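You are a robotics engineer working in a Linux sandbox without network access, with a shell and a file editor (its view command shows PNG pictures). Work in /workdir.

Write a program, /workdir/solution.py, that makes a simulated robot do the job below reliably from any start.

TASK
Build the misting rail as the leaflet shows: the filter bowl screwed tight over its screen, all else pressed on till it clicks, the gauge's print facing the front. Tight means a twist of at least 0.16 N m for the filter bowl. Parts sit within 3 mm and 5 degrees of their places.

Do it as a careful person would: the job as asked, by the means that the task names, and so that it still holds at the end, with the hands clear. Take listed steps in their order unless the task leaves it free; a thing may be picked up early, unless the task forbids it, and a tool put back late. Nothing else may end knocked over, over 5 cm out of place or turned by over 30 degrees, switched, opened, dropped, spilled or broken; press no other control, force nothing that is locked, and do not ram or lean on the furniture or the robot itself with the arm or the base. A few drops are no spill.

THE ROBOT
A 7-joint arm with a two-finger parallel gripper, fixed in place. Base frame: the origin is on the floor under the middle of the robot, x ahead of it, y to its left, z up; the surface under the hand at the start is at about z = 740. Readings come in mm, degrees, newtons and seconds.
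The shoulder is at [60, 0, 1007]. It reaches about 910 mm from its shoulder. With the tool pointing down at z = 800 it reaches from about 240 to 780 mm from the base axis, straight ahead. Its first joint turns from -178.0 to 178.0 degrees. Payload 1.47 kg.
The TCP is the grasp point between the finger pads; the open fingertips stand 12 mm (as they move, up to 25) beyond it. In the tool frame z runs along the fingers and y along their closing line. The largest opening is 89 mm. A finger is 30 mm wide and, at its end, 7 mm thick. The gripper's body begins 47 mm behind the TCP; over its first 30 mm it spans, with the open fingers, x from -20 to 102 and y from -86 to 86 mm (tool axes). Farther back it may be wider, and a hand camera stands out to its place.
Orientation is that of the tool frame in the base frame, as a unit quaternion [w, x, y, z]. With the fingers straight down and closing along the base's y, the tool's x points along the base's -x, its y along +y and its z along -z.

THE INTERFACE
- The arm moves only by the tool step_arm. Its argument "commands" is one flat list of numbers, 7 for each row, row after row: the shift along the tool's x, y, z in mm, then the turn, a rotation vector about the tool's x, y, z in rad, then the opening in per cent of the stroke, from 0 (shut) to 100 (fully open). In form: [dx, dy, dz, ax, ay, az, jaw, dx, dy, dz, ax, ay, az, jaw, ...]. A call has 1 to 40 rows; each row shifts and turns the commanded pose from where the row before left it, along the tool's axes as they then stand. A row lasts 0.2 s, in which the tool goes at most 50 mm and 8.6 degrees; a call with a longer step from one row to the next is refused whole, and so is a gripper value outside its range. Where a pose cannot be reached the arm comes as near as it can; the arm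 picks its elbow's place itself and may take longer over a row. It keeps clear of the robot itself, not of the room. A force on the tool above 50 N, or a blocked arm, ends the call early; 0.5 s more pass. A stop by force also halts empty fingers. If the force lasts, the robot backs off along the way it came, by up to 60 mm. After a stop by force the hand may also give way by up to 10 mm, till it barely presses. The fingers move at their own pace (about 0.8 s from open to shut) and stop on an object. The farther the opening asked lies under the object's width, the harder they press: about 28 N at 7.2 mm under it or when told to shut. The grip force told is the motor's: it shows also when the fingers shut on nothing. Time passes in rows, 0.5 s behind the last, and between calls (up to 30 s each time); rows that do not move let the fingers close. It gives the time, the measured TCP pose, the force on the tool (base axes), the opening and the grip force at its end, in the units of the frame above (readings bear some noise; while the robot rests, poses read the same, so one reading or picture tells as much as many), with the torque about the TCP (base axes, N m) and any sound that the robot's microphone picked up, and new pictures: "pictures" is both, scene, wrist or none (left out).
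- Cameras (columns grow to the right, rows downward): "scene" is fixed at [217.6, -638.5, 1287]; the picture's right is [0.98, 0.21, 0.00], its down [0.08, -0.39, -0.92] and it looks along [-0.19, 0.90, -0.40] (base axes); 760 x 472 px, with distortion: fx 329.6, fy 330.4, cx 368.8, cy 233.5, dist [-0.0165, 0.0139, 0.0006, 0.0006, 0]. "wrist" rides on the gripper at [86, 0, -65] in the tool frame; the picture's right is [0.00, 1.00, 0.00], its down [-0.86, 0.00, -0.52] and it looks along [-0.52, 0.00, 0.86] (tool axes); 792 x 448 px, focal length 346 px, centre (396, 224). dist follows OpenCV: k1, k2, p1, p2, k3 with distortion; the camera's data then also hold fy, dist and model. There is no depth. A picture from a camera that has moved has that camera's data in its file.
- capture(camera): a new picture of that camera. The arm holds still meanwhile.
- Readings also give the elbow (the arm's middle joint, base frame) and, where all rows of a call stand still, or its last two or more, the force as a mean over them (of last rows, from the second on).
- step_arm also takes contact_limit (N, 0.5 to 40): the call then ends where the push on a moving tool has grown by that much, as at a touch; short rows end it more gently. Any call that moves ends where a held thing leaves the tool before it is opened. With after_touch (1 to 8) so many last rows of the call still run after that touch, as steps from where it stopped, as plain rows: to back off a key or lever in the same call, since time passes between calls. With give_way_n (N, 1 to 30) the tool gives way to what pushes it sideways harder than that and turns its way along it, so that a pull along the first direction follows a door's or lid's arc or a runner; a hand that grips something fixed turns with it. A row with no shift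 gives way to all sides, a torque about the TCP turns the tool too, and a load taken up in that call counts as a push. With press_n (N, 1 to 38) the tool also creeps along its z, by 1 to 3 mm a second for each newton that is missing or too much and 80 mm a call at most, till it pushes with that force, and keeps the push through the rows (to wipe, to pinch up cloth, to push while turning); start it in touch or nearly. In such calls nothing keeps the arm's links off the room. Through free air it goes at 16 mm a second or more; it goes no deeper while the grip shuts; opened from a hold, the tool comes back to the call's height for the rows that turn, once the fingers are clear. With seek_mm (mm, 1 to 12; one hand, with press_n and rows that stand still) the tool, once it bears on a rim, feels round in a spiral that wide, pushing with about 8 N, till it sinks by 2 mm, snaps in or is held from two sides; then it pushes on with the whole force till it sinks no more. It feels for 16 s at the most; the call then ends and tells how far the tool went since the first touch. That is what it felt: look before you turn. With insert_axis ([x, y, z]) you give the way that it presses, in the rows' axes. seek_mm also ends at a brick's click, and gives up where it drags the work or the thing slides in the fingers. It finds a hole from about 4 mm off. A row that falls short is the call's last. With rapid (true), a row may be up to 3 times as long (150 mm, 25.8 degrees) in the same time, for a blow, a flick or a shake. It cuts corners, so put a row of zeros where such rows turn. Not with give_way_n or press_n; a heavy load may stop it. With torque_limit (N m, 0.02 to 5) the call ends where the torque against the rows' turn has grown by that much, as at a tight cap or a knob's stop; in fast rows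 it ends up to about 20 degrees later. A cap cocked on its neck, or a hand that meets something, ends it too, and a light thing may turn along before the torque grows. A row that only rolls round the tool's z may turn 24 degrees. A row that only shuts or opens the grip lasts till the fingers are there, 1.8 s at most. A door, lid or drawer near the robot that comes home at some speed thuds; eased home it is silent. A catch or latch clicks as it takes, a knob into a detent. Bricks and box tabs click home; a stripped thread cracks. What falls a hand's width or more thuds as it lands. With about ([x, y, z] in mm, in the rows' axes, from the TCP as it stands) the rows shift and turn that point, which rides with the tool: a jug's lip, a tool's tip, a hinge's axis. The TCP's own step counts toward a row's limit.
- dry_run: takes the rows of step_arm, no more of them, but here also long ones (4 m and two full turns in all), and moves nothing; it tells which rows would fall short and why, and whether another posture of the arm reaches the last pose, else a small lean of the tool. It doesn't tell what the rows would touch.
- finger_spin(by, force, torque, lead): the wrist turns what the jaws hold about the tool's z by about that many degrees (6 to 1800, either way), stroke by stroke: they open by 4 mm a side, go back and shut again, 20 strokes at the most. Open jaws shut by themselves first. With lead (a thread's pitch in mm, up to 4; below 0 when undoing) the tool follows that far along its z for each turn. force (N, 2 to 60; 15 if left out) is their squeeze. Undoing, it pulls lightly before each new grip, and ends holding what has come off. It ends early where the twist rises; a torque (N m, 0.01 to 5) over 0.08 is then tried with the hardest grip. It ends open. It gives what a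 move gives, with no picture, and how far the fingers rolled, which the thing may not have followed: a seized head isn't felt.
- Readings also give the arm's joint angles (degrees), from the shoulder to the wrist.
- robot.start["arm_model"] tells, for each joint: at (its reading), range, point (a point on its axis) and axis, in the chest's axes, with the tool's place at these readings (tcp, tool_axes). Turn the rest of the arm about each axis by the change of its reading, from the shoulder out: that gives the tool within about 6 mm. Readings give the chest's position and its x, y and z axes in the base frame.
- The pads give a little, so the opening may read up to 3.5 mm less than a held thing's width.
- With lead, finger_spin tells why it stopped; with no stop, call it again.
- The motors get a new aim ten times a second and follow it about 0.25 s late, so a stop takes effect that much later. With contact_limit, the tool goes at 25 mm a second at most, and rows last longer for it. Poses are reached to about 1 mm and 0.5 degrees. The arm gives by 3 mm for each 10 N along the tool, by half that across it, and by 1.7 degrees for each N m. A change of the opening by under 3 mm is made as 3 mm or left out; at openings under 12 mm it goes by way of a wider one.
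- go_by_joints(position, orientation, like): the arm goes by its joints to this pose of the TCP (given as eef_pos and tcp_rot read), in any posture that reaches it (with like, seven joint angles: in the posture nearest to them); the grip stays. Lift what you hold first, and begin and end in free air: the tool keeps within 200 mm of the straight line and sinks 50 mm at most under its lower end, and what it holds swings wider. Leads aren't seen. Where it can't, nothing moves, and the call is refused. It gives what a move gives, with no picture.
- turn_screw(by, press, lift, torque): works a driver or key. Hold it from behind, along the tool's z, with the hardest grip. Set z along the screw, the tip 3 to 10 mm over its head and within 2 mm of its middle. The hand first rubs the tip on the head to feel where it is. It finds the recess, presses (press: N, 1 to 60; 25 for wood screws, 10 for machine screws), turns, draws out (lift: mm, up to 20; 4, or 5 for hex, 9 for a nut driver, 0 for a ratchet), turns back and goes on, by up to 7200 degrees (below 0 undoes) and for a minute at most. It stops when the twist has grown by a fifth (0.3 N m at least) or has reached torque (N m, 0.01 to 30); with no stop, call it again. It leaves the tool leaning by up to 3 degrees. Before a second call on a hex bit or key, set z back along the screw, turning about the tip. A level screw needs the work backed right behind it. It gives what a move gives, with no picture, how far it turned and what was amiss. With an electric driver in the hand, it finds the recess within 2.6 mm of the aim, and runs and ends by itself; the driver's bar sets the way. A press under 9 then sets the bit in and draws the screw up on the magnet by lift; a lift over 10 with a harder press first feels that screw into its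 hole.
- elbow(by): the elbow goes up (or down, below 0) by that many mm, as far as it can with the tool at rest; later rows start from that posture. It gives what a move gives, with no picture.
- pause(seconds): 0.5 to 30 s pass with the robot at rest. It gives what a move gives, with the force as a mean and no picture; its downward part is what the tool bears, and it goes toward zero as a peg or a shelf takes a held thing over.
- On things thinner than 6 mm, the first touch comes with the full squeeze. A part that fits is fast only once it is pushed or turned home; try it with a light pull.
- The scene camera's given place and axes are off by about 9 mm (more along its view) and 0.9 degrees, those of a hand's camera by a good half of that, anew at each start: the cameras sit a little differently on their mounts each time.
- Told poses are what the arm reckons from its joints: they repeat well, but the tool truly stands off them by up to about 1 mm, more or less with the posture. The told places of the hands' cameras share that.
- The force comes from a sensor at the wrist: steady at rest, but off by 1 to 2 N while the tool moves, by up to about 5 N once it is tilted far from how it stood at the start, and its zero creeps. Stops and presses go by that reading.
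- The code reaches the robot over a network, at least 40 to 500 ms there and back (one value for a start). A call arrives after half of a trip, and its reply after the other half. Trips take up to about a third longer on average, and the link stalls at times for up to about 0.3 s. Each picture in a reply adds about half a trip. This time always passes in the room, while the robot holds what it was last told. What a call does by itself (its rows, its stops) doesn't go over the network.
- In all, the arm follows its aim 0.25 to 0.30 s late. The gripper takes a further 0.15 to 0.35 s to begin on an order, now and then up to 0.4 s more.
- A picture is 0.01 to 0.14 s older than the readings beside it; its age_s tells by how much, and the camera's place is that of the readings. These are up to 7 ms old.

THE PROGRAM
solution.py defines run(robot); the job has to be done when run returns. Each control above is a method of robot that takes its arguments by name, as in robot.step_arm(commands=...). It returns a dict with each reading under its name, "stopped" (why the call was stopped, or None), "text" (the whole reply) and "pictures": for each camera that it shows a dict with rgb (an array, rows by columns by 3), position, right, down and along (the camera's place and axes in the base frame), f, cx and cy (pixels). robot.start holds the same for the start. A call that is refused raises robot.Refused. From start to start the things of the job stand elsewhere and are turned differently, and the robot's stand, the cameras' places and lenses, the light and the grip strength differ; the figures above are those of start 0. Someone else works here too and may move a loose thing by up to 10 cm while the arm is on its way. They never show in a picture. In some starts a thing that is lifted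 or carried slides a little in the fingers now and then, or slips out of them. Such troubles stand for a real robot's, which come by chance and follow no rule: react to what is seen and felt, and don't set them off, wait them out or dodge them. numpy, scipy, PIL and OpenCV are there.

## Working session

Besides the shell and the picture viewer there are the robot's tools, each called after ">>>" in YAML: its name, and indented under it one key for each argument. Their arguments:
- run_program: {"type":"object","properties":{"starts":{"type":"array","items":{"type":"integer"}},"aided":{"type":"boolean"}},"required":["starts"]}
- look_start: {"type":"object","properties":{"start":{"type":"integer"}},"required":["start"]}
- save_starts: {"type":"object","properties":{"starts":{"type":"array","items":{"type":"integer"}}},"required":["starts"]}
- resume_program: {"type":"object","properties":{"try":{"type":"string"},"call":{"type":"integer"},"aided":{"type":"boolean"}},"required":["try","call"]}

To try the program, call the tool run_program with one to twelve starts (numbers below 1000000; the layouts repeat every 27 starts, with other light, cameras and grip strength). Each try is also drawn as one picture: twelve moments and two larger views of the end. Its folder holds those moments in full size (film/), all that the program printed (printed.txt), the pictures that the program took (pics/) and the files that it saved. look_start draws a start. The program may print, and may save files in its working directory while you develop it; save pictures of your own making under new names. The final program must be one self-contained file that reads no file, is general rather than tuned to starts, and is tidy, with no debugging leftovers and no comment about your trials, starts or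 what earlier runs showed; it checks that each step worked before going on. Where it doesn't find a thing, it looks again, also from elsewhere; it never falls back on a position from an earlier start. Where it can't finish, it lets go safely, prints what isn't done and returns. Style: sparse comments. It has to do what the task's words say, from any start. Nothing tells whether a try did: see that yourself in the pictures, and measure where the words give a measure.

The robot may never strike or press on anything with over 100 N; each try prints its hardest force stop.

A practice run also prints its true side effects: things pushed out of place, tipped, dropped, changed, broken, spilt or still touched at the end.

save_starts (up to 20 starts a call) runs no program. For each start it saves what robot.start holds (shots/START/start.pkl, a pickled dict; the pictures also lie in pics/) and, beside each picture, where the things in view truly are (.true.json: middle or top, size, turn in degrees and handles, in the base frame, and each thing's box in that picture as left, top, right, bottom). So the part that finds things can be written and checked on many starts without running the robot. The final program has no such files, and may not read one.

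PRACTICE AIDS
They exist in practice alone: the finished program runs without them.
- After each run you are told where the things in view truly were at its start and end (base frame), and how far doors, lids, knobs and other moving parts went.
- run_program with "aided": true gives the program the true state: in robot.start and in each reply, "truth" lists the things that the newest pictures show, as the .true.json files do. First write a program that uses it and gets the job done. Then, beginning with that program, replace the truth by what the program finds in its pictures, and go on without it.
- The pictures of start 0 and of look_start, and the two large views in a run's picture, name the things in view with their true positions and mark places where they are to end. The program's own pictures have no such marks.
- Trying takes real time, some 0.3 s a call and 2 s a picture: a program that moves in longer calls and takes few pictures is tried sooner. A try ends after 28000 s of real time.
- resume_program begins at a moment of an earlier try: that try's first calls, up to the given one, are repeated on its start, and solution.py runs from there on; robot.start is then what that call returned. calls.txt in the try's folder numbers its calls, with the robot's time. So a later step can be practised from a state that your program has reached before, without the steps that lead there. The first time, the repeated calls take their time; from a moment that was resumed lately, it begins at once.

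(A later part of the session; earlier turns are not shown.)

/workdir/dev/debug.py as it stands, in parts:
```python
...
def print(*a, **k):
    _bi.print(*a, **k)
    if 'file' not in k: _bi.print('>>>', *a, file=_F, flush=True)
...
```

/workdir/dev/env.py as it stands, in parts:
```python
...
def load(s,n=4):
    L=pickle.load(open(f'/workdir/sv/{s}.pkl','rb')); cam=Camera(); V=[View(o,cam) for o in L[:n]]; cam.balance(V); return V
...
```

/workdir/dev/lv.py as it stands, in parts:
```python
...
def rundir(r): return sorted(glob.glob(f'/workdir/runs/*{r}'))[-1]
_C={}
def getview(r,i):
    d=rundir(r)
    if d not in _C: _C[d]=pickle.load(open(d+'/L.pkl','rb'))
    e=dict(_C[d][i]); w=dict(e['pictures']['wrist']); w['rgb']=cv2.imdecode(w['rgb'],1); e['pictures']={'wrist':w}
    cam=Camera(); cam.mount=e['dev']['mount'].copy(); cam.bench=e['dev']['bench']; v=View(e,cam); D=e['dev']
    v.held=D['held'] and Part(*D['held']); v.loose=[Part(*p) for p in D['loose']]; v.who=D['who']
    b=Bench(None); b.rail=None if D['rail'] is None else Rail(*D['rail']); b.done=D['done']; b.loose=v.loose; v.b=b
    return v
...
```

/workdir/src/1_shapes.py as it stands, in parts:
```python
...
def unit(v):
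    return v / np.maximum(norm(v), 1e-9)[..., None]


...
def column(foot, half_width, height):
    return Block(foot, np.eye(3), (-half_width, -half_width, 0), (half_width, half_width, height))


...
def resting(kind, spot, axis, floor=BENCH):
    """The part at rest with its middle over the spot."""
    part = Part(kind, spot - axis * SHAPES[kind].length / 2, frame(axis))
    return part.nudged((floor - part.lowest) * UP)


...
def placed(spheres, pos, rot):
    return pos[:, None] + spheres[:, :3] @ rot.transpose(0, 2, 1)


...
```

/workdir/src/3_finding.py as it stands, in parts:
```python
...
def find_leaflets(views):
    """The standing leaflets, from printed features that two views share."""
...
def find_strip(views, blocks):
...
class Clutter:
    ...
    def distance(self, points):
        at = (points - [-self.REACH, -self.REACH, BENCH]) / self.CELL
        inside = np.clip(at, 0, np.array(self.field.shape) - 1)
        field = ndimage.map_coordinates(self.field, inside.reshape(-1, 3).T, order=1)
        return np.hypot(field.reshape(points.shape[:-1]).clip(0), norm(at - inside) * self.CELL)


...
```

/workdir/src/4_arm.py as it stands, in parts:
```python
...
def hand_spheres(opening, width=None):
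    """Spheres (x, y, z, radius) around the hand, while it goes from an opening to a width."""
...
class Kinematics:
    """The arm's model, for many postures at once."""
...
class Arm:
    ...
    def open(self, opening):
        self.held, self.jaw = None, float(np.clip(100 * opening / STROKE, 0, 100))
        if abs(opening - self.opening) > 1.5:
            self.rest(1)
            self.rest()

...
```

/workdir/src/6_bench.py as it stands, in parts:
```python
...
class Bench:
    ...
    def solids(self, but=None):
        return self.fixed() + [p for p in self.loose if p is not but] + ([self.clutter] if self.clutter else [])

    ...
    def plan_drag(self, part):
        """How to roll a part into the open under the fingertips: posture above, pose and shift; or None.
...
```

```bash
cd /workdir && grep -A4 "plan_drag" runs/041_start9/log.txt | grep -v "^--\|dragged\|touch" | sed -n '1,6p;16,24p' | cut -c1-200; grep -h refusal runs/0[34]*/log.txt | awk -F'[][]' '{n=split($6,a," "); if (a[3]>70||a[3]<-70) print $4 " -> " $6}' | sort | uniq | head -20; cat > /tmp/q.py <<'EOF'
import sys; sys.argv=sys.argv[:1]
exec(open('/workdir/dev/t9.py').read())
r='041_start9'
getview(r,0); n=len(_C[rundir(r)]); v=getview(r,n-1); b=v.b
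sv=[getview(r,i) for i in range(13)]
for x in sv: x.camera=v.camera
b.leaflets=find_leaflets(sv); b.strip=find_strip(sv,b.leaflets); print(b.strip.board.origin)
st=pickle.load(open(glob.glob('/workdir/shots/2/start.pkl')[0],'rb')); b.kin=Kinematics(st)
ax=unit(np.array([.44,-.9,0])); part=resting('long riser',np.array([604.4,204.5,0])+53.5*ax,ax)
b.loose.append(part); b.clutter=column(np.array([-900,-900,740.]),5,5)
t=time.time(); above,(pos,rot),shift=b.plan_drag(part); print(pos,rot,shift)
h=hand_spheres(0); c=placed(h,pos[None],rot[None])[0]
for s in b.solids():
    d=s.distance(c)-h[:,3]
    if d.min()<15: print(getattr(s,'kind',None) or (s.origin,s.high), d.min().round(1), h[d.argmin()])
EOF
python /tmp/q.py
```

```text
[664] plan_drag (short riser@[581.3 215.3 748.4]/[-0.23, 0.97, 0.0]) -> (. ([571.5 247.3 781.6] .) [ 11.6 -43.5   0. ])  5s
[687]   feel True left [ 0.4 -0.1  6.9] F [-0.1 -1.4  0.1]
[688]   bear 4: moved [ 1.1  0.3 -0.3] F [0.8 0.2 3.8] 1s
[757] plan_drag (short riser@[583.2 183.2 748.4]/[-0.22, 0.98, 0.0]) -> (. ([579.  200.6 781.3] .) [ 11.6 -43.5   0. ])  5s
[783]   feel True left [0.6 0.3 8.5] F [ 0.5 -0.3  0.4]
[784]   bear 4: moved [ 0.5  0.1 -0.2] F [-0.8  0.   4.7] 1s
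[1470] plan_drag (long riser@[603.5 205.2 748.4]/[0.44, -0.9, 0.0]) -> (. ([627.  157.  781.7] .) [-22.5 -39.    0. ])  4s
[1498]   feel True left [-0.1  0.2  7.5] F [-0.1  0.9  1.1]
[1499]   bear 4: moved [1.2 0.6 0.4] F [-0.5  0.2  4.1] 1s
[1564] plan_drag (long riser@[603.7 205.1 748.4]/[0.44, -0.9, 0.0]) -> (. ([627.2 157.  781.7] .) [-22.5 -39.    0. ])  4s
[1587]   feel True left [-0.  -0.2  7.5] F [0.1 0.9 1.3]
[1588]   bear 4: moved [1.1 0.4 0.3] F [-0.5  0.2  4.2] 1s
[1656] plan_drag (long riser@[603.8 205.1 748.4]/[0.44, -0.9, 0.0]) -> (. ([627.4 157.  781.7] .) [-22.5 -39.    0. ])  4s
[1679]   feel True left [-0.5  0.4  7.7] F [-0.   0.8  1.1]
[1680]   bear 4: moved [1.  0.  0.1] F [-0.5  0.3  4.4] 1s
   2.9    3.    -8.6  146.2  -32.4   18.8 -149.2 ->  89.1  25.2 -73.9 155.8   3.1 -55.5  24.1
 46.8  29.4 -48.8 140.2 -12.5 -19.8 108.2 ->  104.    65.  -126.7  138.4  -79.6  -61.8  111.5
[534.39 216.85 740.  ]
[627.84 156.34 781.71] [[ 0.45  0.87  0.21]
 [ 0.78 -0.5   0.37]
 [ 0.42  0.   -0.91]] [-22.5  -38.97   0.  ]
(array([699.72, 124.03, 776.  ]), array([177.,  40., -30.])) 12.5 [-15.     7.    23.85   0.  ]
(array([699.72, 124.03, 776.  ]), array([169.,  21.,   0.])) 6.4 [15.    7.   23.85  0.  ]
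pressure gauge 14.6 [  0.    44.   -46.15  22.  ]
long riser 13.3 [  0.    44.   -46.15  22.  ]
long riser -3.1 [-15.     7.    23.85   0.  ]
```

```bash
cd /workdir && wc -l src/*.py && cat dev/build.sh && cat dev/ed.py && cat src/1_shapes.py
```

```text
   299 src/1_shapes.py
   280 src/2_vision.py
   363 src/3_finding.py
   283 src/4_arm.py
   116 src/5_grasps.py
   218 src/6_bench.py
   568 src/7_job.py
  2127 total
#!/bin/sh
# build.sh [extra files...]
cd /workdir && cat src/*.py "$@" > solution.py && python -c "import ast;ast.parse(open('/workdir/solution.py').read())" && wc -l solution.py
def sub(p, old, new):
    p='/workdir/'+p; s=open(p).read(); assert s.count(old)==1, (p, old, s.count(old)); open(p,'w').write(s.replace(old,new))
def between(p, a, b, new):
    p='/workdir/'+p; s=open(p).read(); i=s.index(a); j=s.index(b,i) if b else len(s); open(p,'w').write(s[:i]+new+s[j:])
S,V,F,A,G,B,J,D='src/1_shapes.py src/2_vision.py src/3_finding.py src/4_arm.py src/5_grasps.py src/6_bench.py src/7_job.py dev/debug.py'.split()
"""Builds the misting rail. Lengths are in mm, angles in degrees, forces in N."""
import contextlib
import copy
import functools
import itertools

import cv2
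import numpy as np
from scipy import ndimage
from scipy.optimize import least_squares
from scipy.spatial import ConvexHull
from scipy.spatial.transform import Rotation

BENCH = 740.0
RAIL_TOP = 776.0
PEG_FOOT = 755.0
UP = np.array([0.0, 0.0, 1.0])

# Along the manifold: the filter head, then the six spigots.
STATIONS = (-135.1, -80.0, -25.0, 25.0, 67.0, 109.0, 151.0)


class Trouble(Exception):
    """A step did not work out; place is where a part that went missing was last."""

    def __init__(self, message, place=None):
        super().__init__(message)
        self.place = place


def norm(v):
    return np.linalg.norm(v, axis=-1)


def unit(v):
    return v / np.maximum(norm(v), 1e-9)[..., None]


def heading(angle):
    a = np.radians(angle)
    return np.stack([np.cos(a), np.sin(a), 0.0 * a], -1)


def bearing(v):
    return np.degrees(np.arctan2(v[..., 1], v[..., 0]))


def wrap(angle):
    return (angle + 180.0) % 360.0 - 180.0


def turn(vector):
    return Rotation.from_rotvec(vector, degrees=True).as_matrix()


def turn_between(a, b):
    """The rotation vector from frame a to frame b, in a's axes."""
    return Rotation.from_matrix(a.T @ b).as_rotvec(degrees=True)


def frame(axis):
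    """A frame with the given z axis; its x is as near to level as can be."""
    x = np.cross(UP, axis) if abs(axis[2]) < 0.99 else np.cross([0.0, 1.0, 0.0], axis)
    return np.column_stack([unit(x), np.cross(axis, unit(x)), axis])


class Shape:
    """A solid of revolution: rows of radius, height and the colour up to the next row."""

    def __init__(self, rows, bulk, grip=None, clear_from=np.inf, bore=0.0, open_ended=False):
        self.profile = np.array([row[:2] for row in rows], float)
        self.colours = [row[2] for row in rows[:-1]]
        self.bulk = bulk
        self.grip = grip
        self.clear_from = clear_from
        self.bore = bore
        self.radius, self.length = self.profile.max(0)
        self.rims = [row for row in self.profile[int(open_ended):] if row[0] > 0]
        self.rims += [(bore, clear_from)] if bore else []

    def seen(self, points, eye):
        """Which points the solid itself does not hide from the eye."""
        steps = np.geomspace(0.5, 1.5 * max(self.length, 2 * self.radius), 18)
        ray = points[:, None] + unit(eye - points)[:, None] * steps[:, None]
        heights = self.profile[:, 1] + 1e-6 * np.arange(len(self.profile))
        wall = np.interp(ray[..., 2], heights, self.profile[:, 0], 0, 0)
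        out = norm(ray[..., :2])
        return ~((out < wall - 0.12) & (out >= self.bore) & (ray[..., 2] < self.clear_from)).any(1)

    def outline(self, eye, spacing):
        """Points and tangents of the rims and silhouettes that show from the eye."""
        points, tangents = [], []
        for r, z in self.rims:
            angles = np.linspace(0, 360, int(6.3 * r / spacing) + 4, endpoint=False)
            points.append(r * heading(angles) + z * UP)
            tangents.append(heading(angles + 90))
        for (r0, z0), (r1, z1) in zip(self.profile, self.profile[1:]):
            if z1 - z0 < 2:
                continue
            graze = (r0 + (r1 - r0) / (z1 - z0) * (eye[2] - z0)) / max(norm(eye[:2]), 1e-6)
            if abs(graze) >= 1:
                continue
            share = np.linspace(0.08, 0.92, int((z1 - z0) / spacing) + 2)[:, None]
            for side in (-1, 1):
                out = heading(bearing(eye) + side * np.degrees(np.arccos(graze)))
                edge = out * (r1 - r0) + (z1 - z0) * UP
                points.append(out * r0 + z0 * UP + share * edge)
                tangents.append(np.tile(unit(edge), (len(share), 1)))
        points, tangents = np.vstack(points), np.vstack(tangents)
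        shown = self.seen(points, eye)
        return points[shown], tangents[shown]

    def patches(self, eye):
        """For each colour, surface points that face the eye and the area that each shows."""
        found = {}
        out = heading(np.arange(0.0, 360.0, 30.0))
        for (r0, z0), (r1, z1), colour in zip(self.profile, self.profile[1:], self.colours):
            if colour is None:
                continue
            for share in (0.3, 0.7):
                r = r0 + share * (r1 - r0)
                points = r * out + (z0 + share * (z1 - z0)) * UP
                area = r * ((out * (z1 - z0) - (r1 - r0) * UP) * unit(eye - points)).sum(1)
                found.setdefault(colour, []).append(np.column_stack([points, area]))
        for colour, rows in found.items():
            rows = np.vstack(rows)
            rows = rows[rows[:, 3] > 0]
            rows = rows[self.seen(rows[:, :3], eye)]
            if len(rows):
                yield colour, rows[:, :3], rows[:, 3]


def riser_shape(length, colour):
    rows = [(0, 0, 'dark'), (4.3, 0, colour), (8.45, 0, colour), (8.45, 13, None), (6.4, 13, colour),
            (6.4, length - 6.3, None), (7.9, length - 6.3, colour), (7.9, length, colour),
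            (3.85, length, colour), (3.85, length + 9, None), (2.6, length + 12, None), (0, length + 12)]
    return Shape(rows, [(8.5, 0, length), (4, length, length + 12)], grip=(15.8, length - 6.3, length))


def riser_tip_shape(colour):
    rows = [(6.4, 0, colour), (6.4, 10, None), (7.9, 10, colour), (7.9, 16.3, colour), (3.85, 16.3, colour),
            (3.85, 25.3, None), (2.6, 28.3, None), (0, 28.3)]
    return Shape(rows, [(8, 0, 28.3)], open_ended=True)


def nozzle_shape(colour):
    rows = [(0, 0, None), (4.3, 0, colour), (10, 0, colour), (10, 19, colour), (4.8, 24, None),
            (2.7, 24, None), (2.7, 27, None), (0, 27)]
    return Shape(rows, [(10, 0, 21), (5, 21, 27)], grip=(20, 0, 19))


# bulk: cylinders (radius, from, to) that enclose it; grip: the width and the stretch to hold.
SHAPES = {
    'filter screen': Shape(
        [(0, 0, 'dark'), (5.5, 0, 'light'), (9.6, 0, 'grey'), (9.6, 34, 'light'), (5.5, 34, 'dark'), (0, 34)],
        [(9.6, 0, 34)], grip=(19.2, 0, 34)),
    'filter bowl': Shape(
        [(0, 0, None), (14.8, 0, 'dark'), (19.3, 0, 'dark'), (19.3, 14, None), (18, 14, 'glass'),
         (18, 48, None), (16.5, 53.5, 'glass'), (0, 54)],
        [(19.3, 0, 54)], grip=(38, 0, 49), clear_from=14, bore=14.8),
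    'valve wheel': Shape(
        [(0, 0, 'dark'), (4.3, 0, 'red'), (8.8, 0, 'red'), (8.8, 14.5, 'red'), (16.3, 14.5, 'red'),
         (16.3, 23, 'red'), (14.2, 26, 'red'), (0, 26)],
        [(9, 0, 14.5), (16.5, 14.5, 26)], grip=(32.5, 14.5, 23.5)),
    'pressure gauge': Shape(
        [(0, 0, 'dark'), (4.3, 0, 'brass'), (10.2, 0, 'brass'), (10.2, 13.6, 'dark'), (20, 13.6, 'dark'),
         (20, 28.7, None), (17.9, 30, 'light'), (0, 30)],
        [(11, 0, 13.6), (20, 13.6, 30)], grip=(40, 13.6, 28.7)),
    'short riser': riser_shape(55, 'grey'),
    'long riser': riser_shape(95, 'dark'),
    'short riser tip': riser_tip_shape('grey'),
    'long riser tip': riser_tip_shape('dark'),
    'orange nozzle': nozzle_shape('orange'),
    'blue nozzle': nozzle_shape('blue'),
    'filter head': Shape(
        [(14.2, 0, 'dark'), (14.2, 7.8, 'dark'), (4.85, 7.8, 'dark'), (4.85, 17.7, None), (3, 21, None), (0, 21)],
        [(14.2, 0, 8), (5, 8, 21)]),
    'spigot': Shape(
        [(3.85, 0, 'brass'), (3.85, 9, 'brass'), (2.57, 12, 'brass'), (0, 12)], [(4, 0, 12)]),
}


class Part:
    """A round part; foot is the middle of its lower end and rot's z its axis."""

    def __init__(self, kind, foot, rot):
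        self.kind, self.foot, self.rot = kind, np.array(foot, float), rot
        self.shape = SHAPES[kind]

    @property
    def axis(self):
        return self.rot[:, 2]

    @property
    def middle(self):
        return self.foot + self.axis * self.shape.length / 2

    @property
    def lowest(self):
        return self.foot[2] + (self.shape.profile @ [-norm(self.axis[:2]), self.axis[2]]).min()

    def carried(self, pos, rot):
        """This part, given in the frame (pos, rot), in that frame's parent."""
        return Part(self.kind, pos + rot @ self.foot, rot @ self.rot)

    def within(self, pos, rot):
        return Part(self.kind, (self.foot - pos) @ rot, rot.T @ self.rot)

    def nudged(self, shift, spin=(0.0, 0.0, 0.0)):
        rot = turn(spin) @ self.rot
        return Part(self.kind, self.middle + shift - rot[:, 2] * self.shape.length / 2, rot)

    def distance(self, points):
        offset = points - self.foot
        z = offset @ self.axis
        out = np.sqrt(np.maximum((offset * offset).sum(-1) - z * z, 0))
        return np.min([np.maximum(out - r, np.maximum(low - z, z - high))
                       for r, low, high in self.shape.bulk], 0)


class Block:
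    """A box, given by two corners in the frame (origin, rot)."""

    def __init__(self, origin, rot, low, high):
        self.origin, self.rot = origin, rot
        self.low, self.high = np.array(low, float), np.array(high, float)

    def distance(self, points):
        local = (points - self.origin) @ self.rot
        beyond = np.maximum(self.low - local, local - self.high)
        return norm(np.maximum(beyond, 0)) + np.minimum(beyond.max(-1), 0)

    def corners(self):
        return self.origin + np.array(list(itertools.product(*zip(self.low, self.high)))) @ self.rot.T


def column(foot, half_width, height):
    return Block(foot, np.eye(3), (-half_width, -half_width, 0), (half_width, half_width, height))


class Rail:
    """The manifold; its front is at -y when the filter head is at -x."""

    def __init__(self, x, y, yaw):
        self.pose = np.array([x, y, yaw])
        self.origin, self.rot = np.array([x, y, RAIL_TOP]), turn(yaw * UP)
        self.stations = [Part('spigot' if i else 'filter head', self.origin + s * self.rot[:, 0], self.rot)
                         for i, s in enumerate(STATIONS)]
        self.plate = Block(self.origin, self.rot, (-167, -40, -36), (177, 40, -30))
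        self.body = Block(self.origin, self.rot, (-159, -21, -36), (169, 21, 0))
        self.inlet = Block(self.origin, self.rot, (-183, -9, -26), (-160, 9, -6))
        self.solids = [self.plate, self.body, self.inlet] + self.stations


class Strip:
    """The wooden strip on whose pegs the risers come."""

    def __init__(self, centre, yaw):
        origin, rot = np.array([*centre, BENCH]), turn(yaw * UP)
        self.board = Block(origin, rot, (-93, -28, 0), (93, 28, PEG_FOOT - BENCH))
        self.pegs = [origin + along * rot[:, 0] for along in (-66, -22, 22, 66)]
        self.solids = [self.board] + [Block(peg, rot, (-4, -4, 0), (4, 4, 26)) for peg in self.pegs]


def resting(kind, spot, axis, floor=BENCH):
    """The part at rest with its middle over the spot."""
    part = Part(kind, spot - axis * SHAPES[kind].length / 2, frame(axis))
    return part.nudged((floor - part.lowest) * UP)


def part_spheres(part):
    spheres = []
    for r, low, high in part.shape.bulk:
        inset = min(0.6 * r, (high - low) / 2)
        for z in np.linspace(low + inset, high - inset, int((high - low) / 12) + 2):
            spheres.append((*(part.foot + z * part.axis), np.hypot(r, inset)))
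    return np.array(spheres)


def placed(spheres, pos, rot):
    return pos[:, None] + spheres[:, :3] @ rot.transpose(0, 2, 1)


def clearance(centres, radii, solids, cap=40.0):
    """The least gap from each set of spheres to the solids."""
    least = np.full(len(centres), cap)
    if len(centres):
        middle = centres.mean(0)
        spread = norm(centres - middle).max(0) + radii
        for solid in solids:
            near = solid.distance(middle) < spread + cap
            if near.any():
                least = np.minimum(least, (solid.distance(centres[:, near]) - radii[near]).min(1))
    return least


def gap_to(part, solids):
    spheres = part_spheres(part)
    return clearance(spheres[None, :, :3], spheres[:, 3], solids)[0]
```

```bash
cd /workdir && cat src/6_bench.py
```

```text
# The leaflet's steps: the part, its station, and its height over the manifold.
STEPS = (('filter screen', 0, 8), ('filter bowl', 0, 1), ('valve wheel', 1, 0), ('pressure gauge', 2, 0),
         ('short riser', 4, 0), ('short riser', 5, 0), ('long riser', 3, 0), ('long riser', 6, 0),
         ('orange nozzle', 4, 55), ('orange nozzle', 5, 55), ('blue nozzle', 3, 95), ('blue nozzle', 6, 95))

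# What it costs a plan to move another part out of the way, and to set a part down for a new grip.
MOVABLE, REGRIP = 25.0, 3.0
DRAG = 45.0


def alike(part, other):
    return part.kind == other.kind and norm(part.middle - other.middle) < 15


class Bench:
    """What is known of the things on the bench, and the plans that follow from it."""

    def __init__(self, kin):
        self.kin = kin
        self.leaflets, self.rail, self.strip, self.clutter = [], None, None, None
        self.loose, self.doubted, self.balked, self.done = [], [], [], 0
        self.spots, self.border = np.zeros((0, 3)), None

    def seat(self, step):
        kind, station, height = STEPS[step]
        return Part(kind, self.rail.stations[station].foot + height * UP, self.rail.rot)

    def fitted(self):
        return [self.seat(step) for step in range(self.done)]

    def top(self, station):
        """The uppermost thing at a station."""
        return [self.rail.stations[station],
                *(self.seat(step) for step in range(self.done) if STEPS[step][1] == station)][-1]

    def mark(self, station):
        """What to look for at a station."""
        top = self.top(station)
        if 'riser' not in top.kind:
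            return top
        tip = f'{top.kind} tip'
        return Part(tip, top.foot + (top.shape.length - SHAPES[tip].length) * UP, top.rot)

    def fixed(self):
        rail = self.rail.solids + self.fitted() if self.rail else []
        return self.leaflets + rail + (self.strip.solids if self.strip else [])

    def solids(self, but=None):
        return self.fixed() + [p for p in self.loose if p is not but] + ([self.clutter] if self.clutter else [])

    def obstacles(self, but=None, loose=np.inf):
        return ([(solid, np.inf) for solid in self.fixed()] + [(self.clutter, 12.0)]
                + [(part, loose) for part in self.loose if part is not but])

    def missing(self):
        kinds = [kind for kind, _, _ in STEPS[self.done:]]
        return [kind for kind in dict.fromkeys(kinds) if kinds.count(kind) > sum(p.kind == kind for p in self.loose)]

    def doubt(self, part):
        """What speaks against a find: it was in vain before, was there all along, or lies far from the kit."""
        doubt = 0.06 * sum(alike(part, other) for other in self.doubted)
        if self.clutter:
            doubt += 0.08 * (self.clutter.distance(part.middle) < 2) + max(-self.inland(part.middle) - 120, 0) / 1000
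        return doubt

    def candidates(self, views, centre, radius, **how):
        """Pairs of a merit and a missing part that the views may show, the best first."""
        blocks = self.leaflets + [self.rail.plate, self.rail.body, self.rail.inlet]
        strip = find_strip(views, blocks) if any('riser' in kind for kind in self.missing()) else None
        if strip and (not self.strip or max(self.strip.board.distance(np.array(strip.pegs))) > 0):
            self.strip = strip
        pegs, board = (self.strip.pegs, [self.strip.board]) if self.strip else ([], [])
        known = self.loose + self.fitted() + board
        found = find_parts(views, self.missing(), centre, radius, blocks, known, pegs, **how)
        found = sorted(((merit - self.doubt(part), part) for merit, part in found), key=lambda f: -f[0])
        return [(merit, part) for i, (merit, part) in enumerate(found) if self.wants(part)
                and not any(alike(part, better) for _, better in found[:i])]

    def all_spots(self, centre):
        """Spots close together on the bench around a centre, and on top of the manifold."""
        grid = [centre + [x, y, 0] for x in range(-108, 109, 36) for y in range(-108, 109, 36)]
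        return grid + [self.rail.origin + along * self.rail.rot[:, 0] for along in np.arange(-164.0, 170, 21)]

    def wants(self, part):
        return part.kind in self.missing() and gap_to(part, self.loose) > -5

    def adopt(self, candidates, least=0.41):
        for merit, part in candidates:
            if merit > least and self.wants(part):
                self.loose.append(part)

    def chart(self, views):
        """Notes the clutter, and the bare spots among the kit's things where a part may be set down."""
        self.clutter = Clutter(views, self.fixed() + self.loose)
        corners = [self.rail.plate.corners()] + [p.middle + 25 * heading(np.arange(0.0, 360, 45)) for p in self.loose]
        corners += [self.strip.board.corners()] if self.strip else []
        self.border = ConvexHull(np.vstack(corners)[:, :2]).equations
        ground = Ground(views, BENCH, self.leaflets)
        bare = (ground.merged('plain') > 0.45) & (ground.count > 0)
        for thing in self.loose + [self.rail.plate]:
            bare |= thing.distance(ground.points) < 25
        points = ground.points[::4, ::4][ndimage.distance_transform_edt(bare)[::4, ::4] * ground.CELL > 30]
        self.spots = points[self.inland(points) > 12]

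    def inland(self, points):
        """How far the points lie inside the area that the kit covers."""
        return -(points[..., :2] @ self.border[:, :2].T + self.border[:, 2]).max(-1)

    def free_spots(self, part, keep_off=()):
        """A few roomy spots in easy reach, the best first."""
        spots, radius = self.spots, self.kin.radius(self.spots)
        room = np.min([solid.distance(spots + height * UP) for solid in [*self.solids(part), *keep_off]
                       for height in (5, 60)], 0)
        merit = (np.minimum(room, 75) + np.minimum(self.inland(spots), 40) / 2 - norm(spots - part.foot) / 40
                 - np.maximum(np.abs(radius - 500) - 90, 0) / 3)
        chosen = []
        for i in np.argsort(-merit):
            if room[i] > 32 and len(chosen) < 6 and all(norm(spots[i] - spot) > 50 for spot in chosen):
                chosen.append(spots[i])
        return chosen

    def balking(self, part, ways):
        """For each hold and roll, what it costs that the fingers were stopped on much the same way before."""
        rots = np.array([hold.tool_pose(part, ROLLS)[1] for hold in ways])
        count = sum((rots * rot).sum((2, 3)) > 2.85 for other, rot in self.balked if alike(part, other))
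        return np.where(count > 1, np.inf, 6.0 * count)

    def plan(self, part, seat=None, keep_off=()):
        """How to take a part to its seat, or without one just out of the way.

        Gives the hold, its roll and posture at the part, and where to set the part down for another grip;
        or None if there is no way.
        """
        ways = holds(part.kind)
        firmness = np.array([hold.cost for hold in ways])

        def costs(pose):
            return grasp_costs(self.kin, pose, ways, self.obstacles(part))[0]

        source, above = grasp_costs(self.kin, part, ways, self.obstacles(part, MOVABLE))
        source += firmness[:, None] + self.balking(part, ways)
        ending = np.where([hold.skew for hold in ways], np.inf, 0.0)[:, None]
        best, stops, there = (np.full_like(source, np.inf), None), [], np.zeros((0, len(ways)))
        if seat:
            ending = costs(seat) + np.array([fitting_cost(hold) for hold in ways])[:, None]
            best = source + (ending if 'gauge' in part.kind else ending.min(1, keepdims=True)), None
        axes = [UP] + ([] if part.axis[2] > 0.9 else list(heading(np.arange(0.0, 360.0, 45.0))))
        for spot in self.free_spots(part, keep_off):
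            if best[0].min() < source.min() + (10 if best[1] else 7):
                break
            stops += [resting(part.kind, spot, axis) for axis in axes]
            there = np.vstack([there] + [costs(stop).min(1) for stop in stops[len(there):]])
            again = REGRIP + there + firmness
            onward = (again + ending.min(1)).min(1)
            for _ in range(2):
                onward = np.minimum(onward, (again[:, None] + there + onward[:, None]).min((1, 2)))
            best = min([best] + [(source + (cost + rest)[:, None], stop) for stop, cost, rest in zip(stops, there, onward)],
                       key=lambda plan: plan[0].min())
        total, stop = best
        if np.isinf(total.min()):
            return None
        way, roll = np.unravel_index(total.argmin(), total.shape)
        return ways[way], ROLLS[roll], above[way, roll], stop

    def plan_touch(self, part, ways, points, rolls=ROLLS):
        """How the shut fingertips get onto a point of the part and on to the others: cost, posture above, pose."""
        points = [Part(part.kind, point, np.eye(3)) for point in points]
        costs, postures = zip(*(grasp_costs(self.kin, point, ways, self.obstacles(part), rolls) for point in points))
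        cost = np.max(costs, 0) + [[hold.cost] for hold in ways]
        way, roll = np.unravel_index(cost.argmin(), cost.shape)
        return cost.min(), postures[0][way, roll], ways[way].tool_pose(points[0], rolls[roll])

    def plan_drag(self, part):
        """How to roll a part into the open under the fingertips: posture above, pose and shift; or None.

        Their leading edge is best the lowest, so that the rest stays clear of what the part lies against.
        """
        ways = [touch_hold(part.kind, -side * dip, side * 11, abs(dip - 20) / 5, 90 + side * 90)
                for dip in (-15, 0, 15, 25) for side in (1, -1)]
        ways += [touch_hold(part.kind, lean, x, 12, spin + about) for about in (0, 180)
                 for lean, x, spin in ((-20, 11, 90), (20, -11, 90), (35, -11, 90), (60, -15, 0))]
        spheres, options = part_spheres(part), []
        for along, yaw in itertools.product((0, -0.3, 0.3), np.arange(0.0, 360.0, 15.0)):
            line = part.middle + along * part.shape.length * part.axis + np.arange(80.0)[:, None] * UP
            top, shift = line[part.distance(line) <= 0][-1], DRAG * heading(yaw)
            cost, *plan = self.plan_touch(part, ways, [top - UP, top + shift - 3 * UP], turn(yaw * UP)[None])
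            path = spheres[:, :3] + np.array([0.2, 0.4, 0.8])[:, None, None] * shift
            room = clearance(path, spheres[:, 3], self.solids(part), 25).mean()
            cost += abs(self.kin.radius(top + shift) - 500) / 30 + 15 * abs(along) - room
            options.append((cost, *plan, shift))
        cost, *plan = min(options, key=lambda option: option[0])
        on_peg = part.axis[2] > 0.9 and part.lowest > BENCH + 10
        return None if np.isinf(cost) or on_peg else plan

    def plan_slide(self, reach):
        """The shift that brings the filter head within reach, and the space that the manifold sweeps."""
        rail, line = self.rail, np.arange(-160.0, 161.0, 5.0)
        shifts = np.stack([*np.meshgrid(line, line), np.zeros((len(line),) * 2)], -1).reshape(-1, 3)
        shifts = shifts[self.kin.radius(rail.stations[0].foot + shifts) < reach]
        edge = [(x, y, -30) for x in np.linspace(-167, 177, 24) for y in (-40, 40)]
        edge += [(x, y, -30) for x in (-167, 177) for y in (-20, 0, 20)] + [(-183, 0, -18)]
        edge = rail.origin + np.array(edge) @ rail.rot.T
        swept = (edge + shifts[:, None, None] * np.linspace(0.2, 1, 7)[:, None, None]).reshape(len(shifts), -1, 3)
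        cost = norm(shifts) / 15 + np.maximum(self.kin.radius(rail.stations[-1].foot + shifts) - reach, 0) / 15
        cost += np.maximum(-self.inland(edge + shifts[:, None]).min(1) - 10, 0) / 3
        for solid in self.leaflets + [self.clutter] + ([self.strip.board] if self.strip else []):
            gap = solid.distance(swept).min(1)
            cost += np.where(gap > min(8, solid.distance(edge).min()), np.maximum(20 - gap, 0) / 5, 60)
        gaps = [part.distance(swept).min(1) for part in self.loose]
        cost += sum(6.0 * (gap < 22) for gap in gaps)
        if cost.min() >= 60:
            raise Trouble('the manifold cannot be drawn nearer')
        best = cost.argmin()
        shift = shifts[best] @ rail.rot
        area = Block(rail.origin, rail.rot, rail.plate.low + np.minimum(shift, 0), rail.plate.high + np.maximum(shift, 0))
        return shifts[best], [part for part, gap in zip(self.loose, gaps) if gap[best] < 22], area
```

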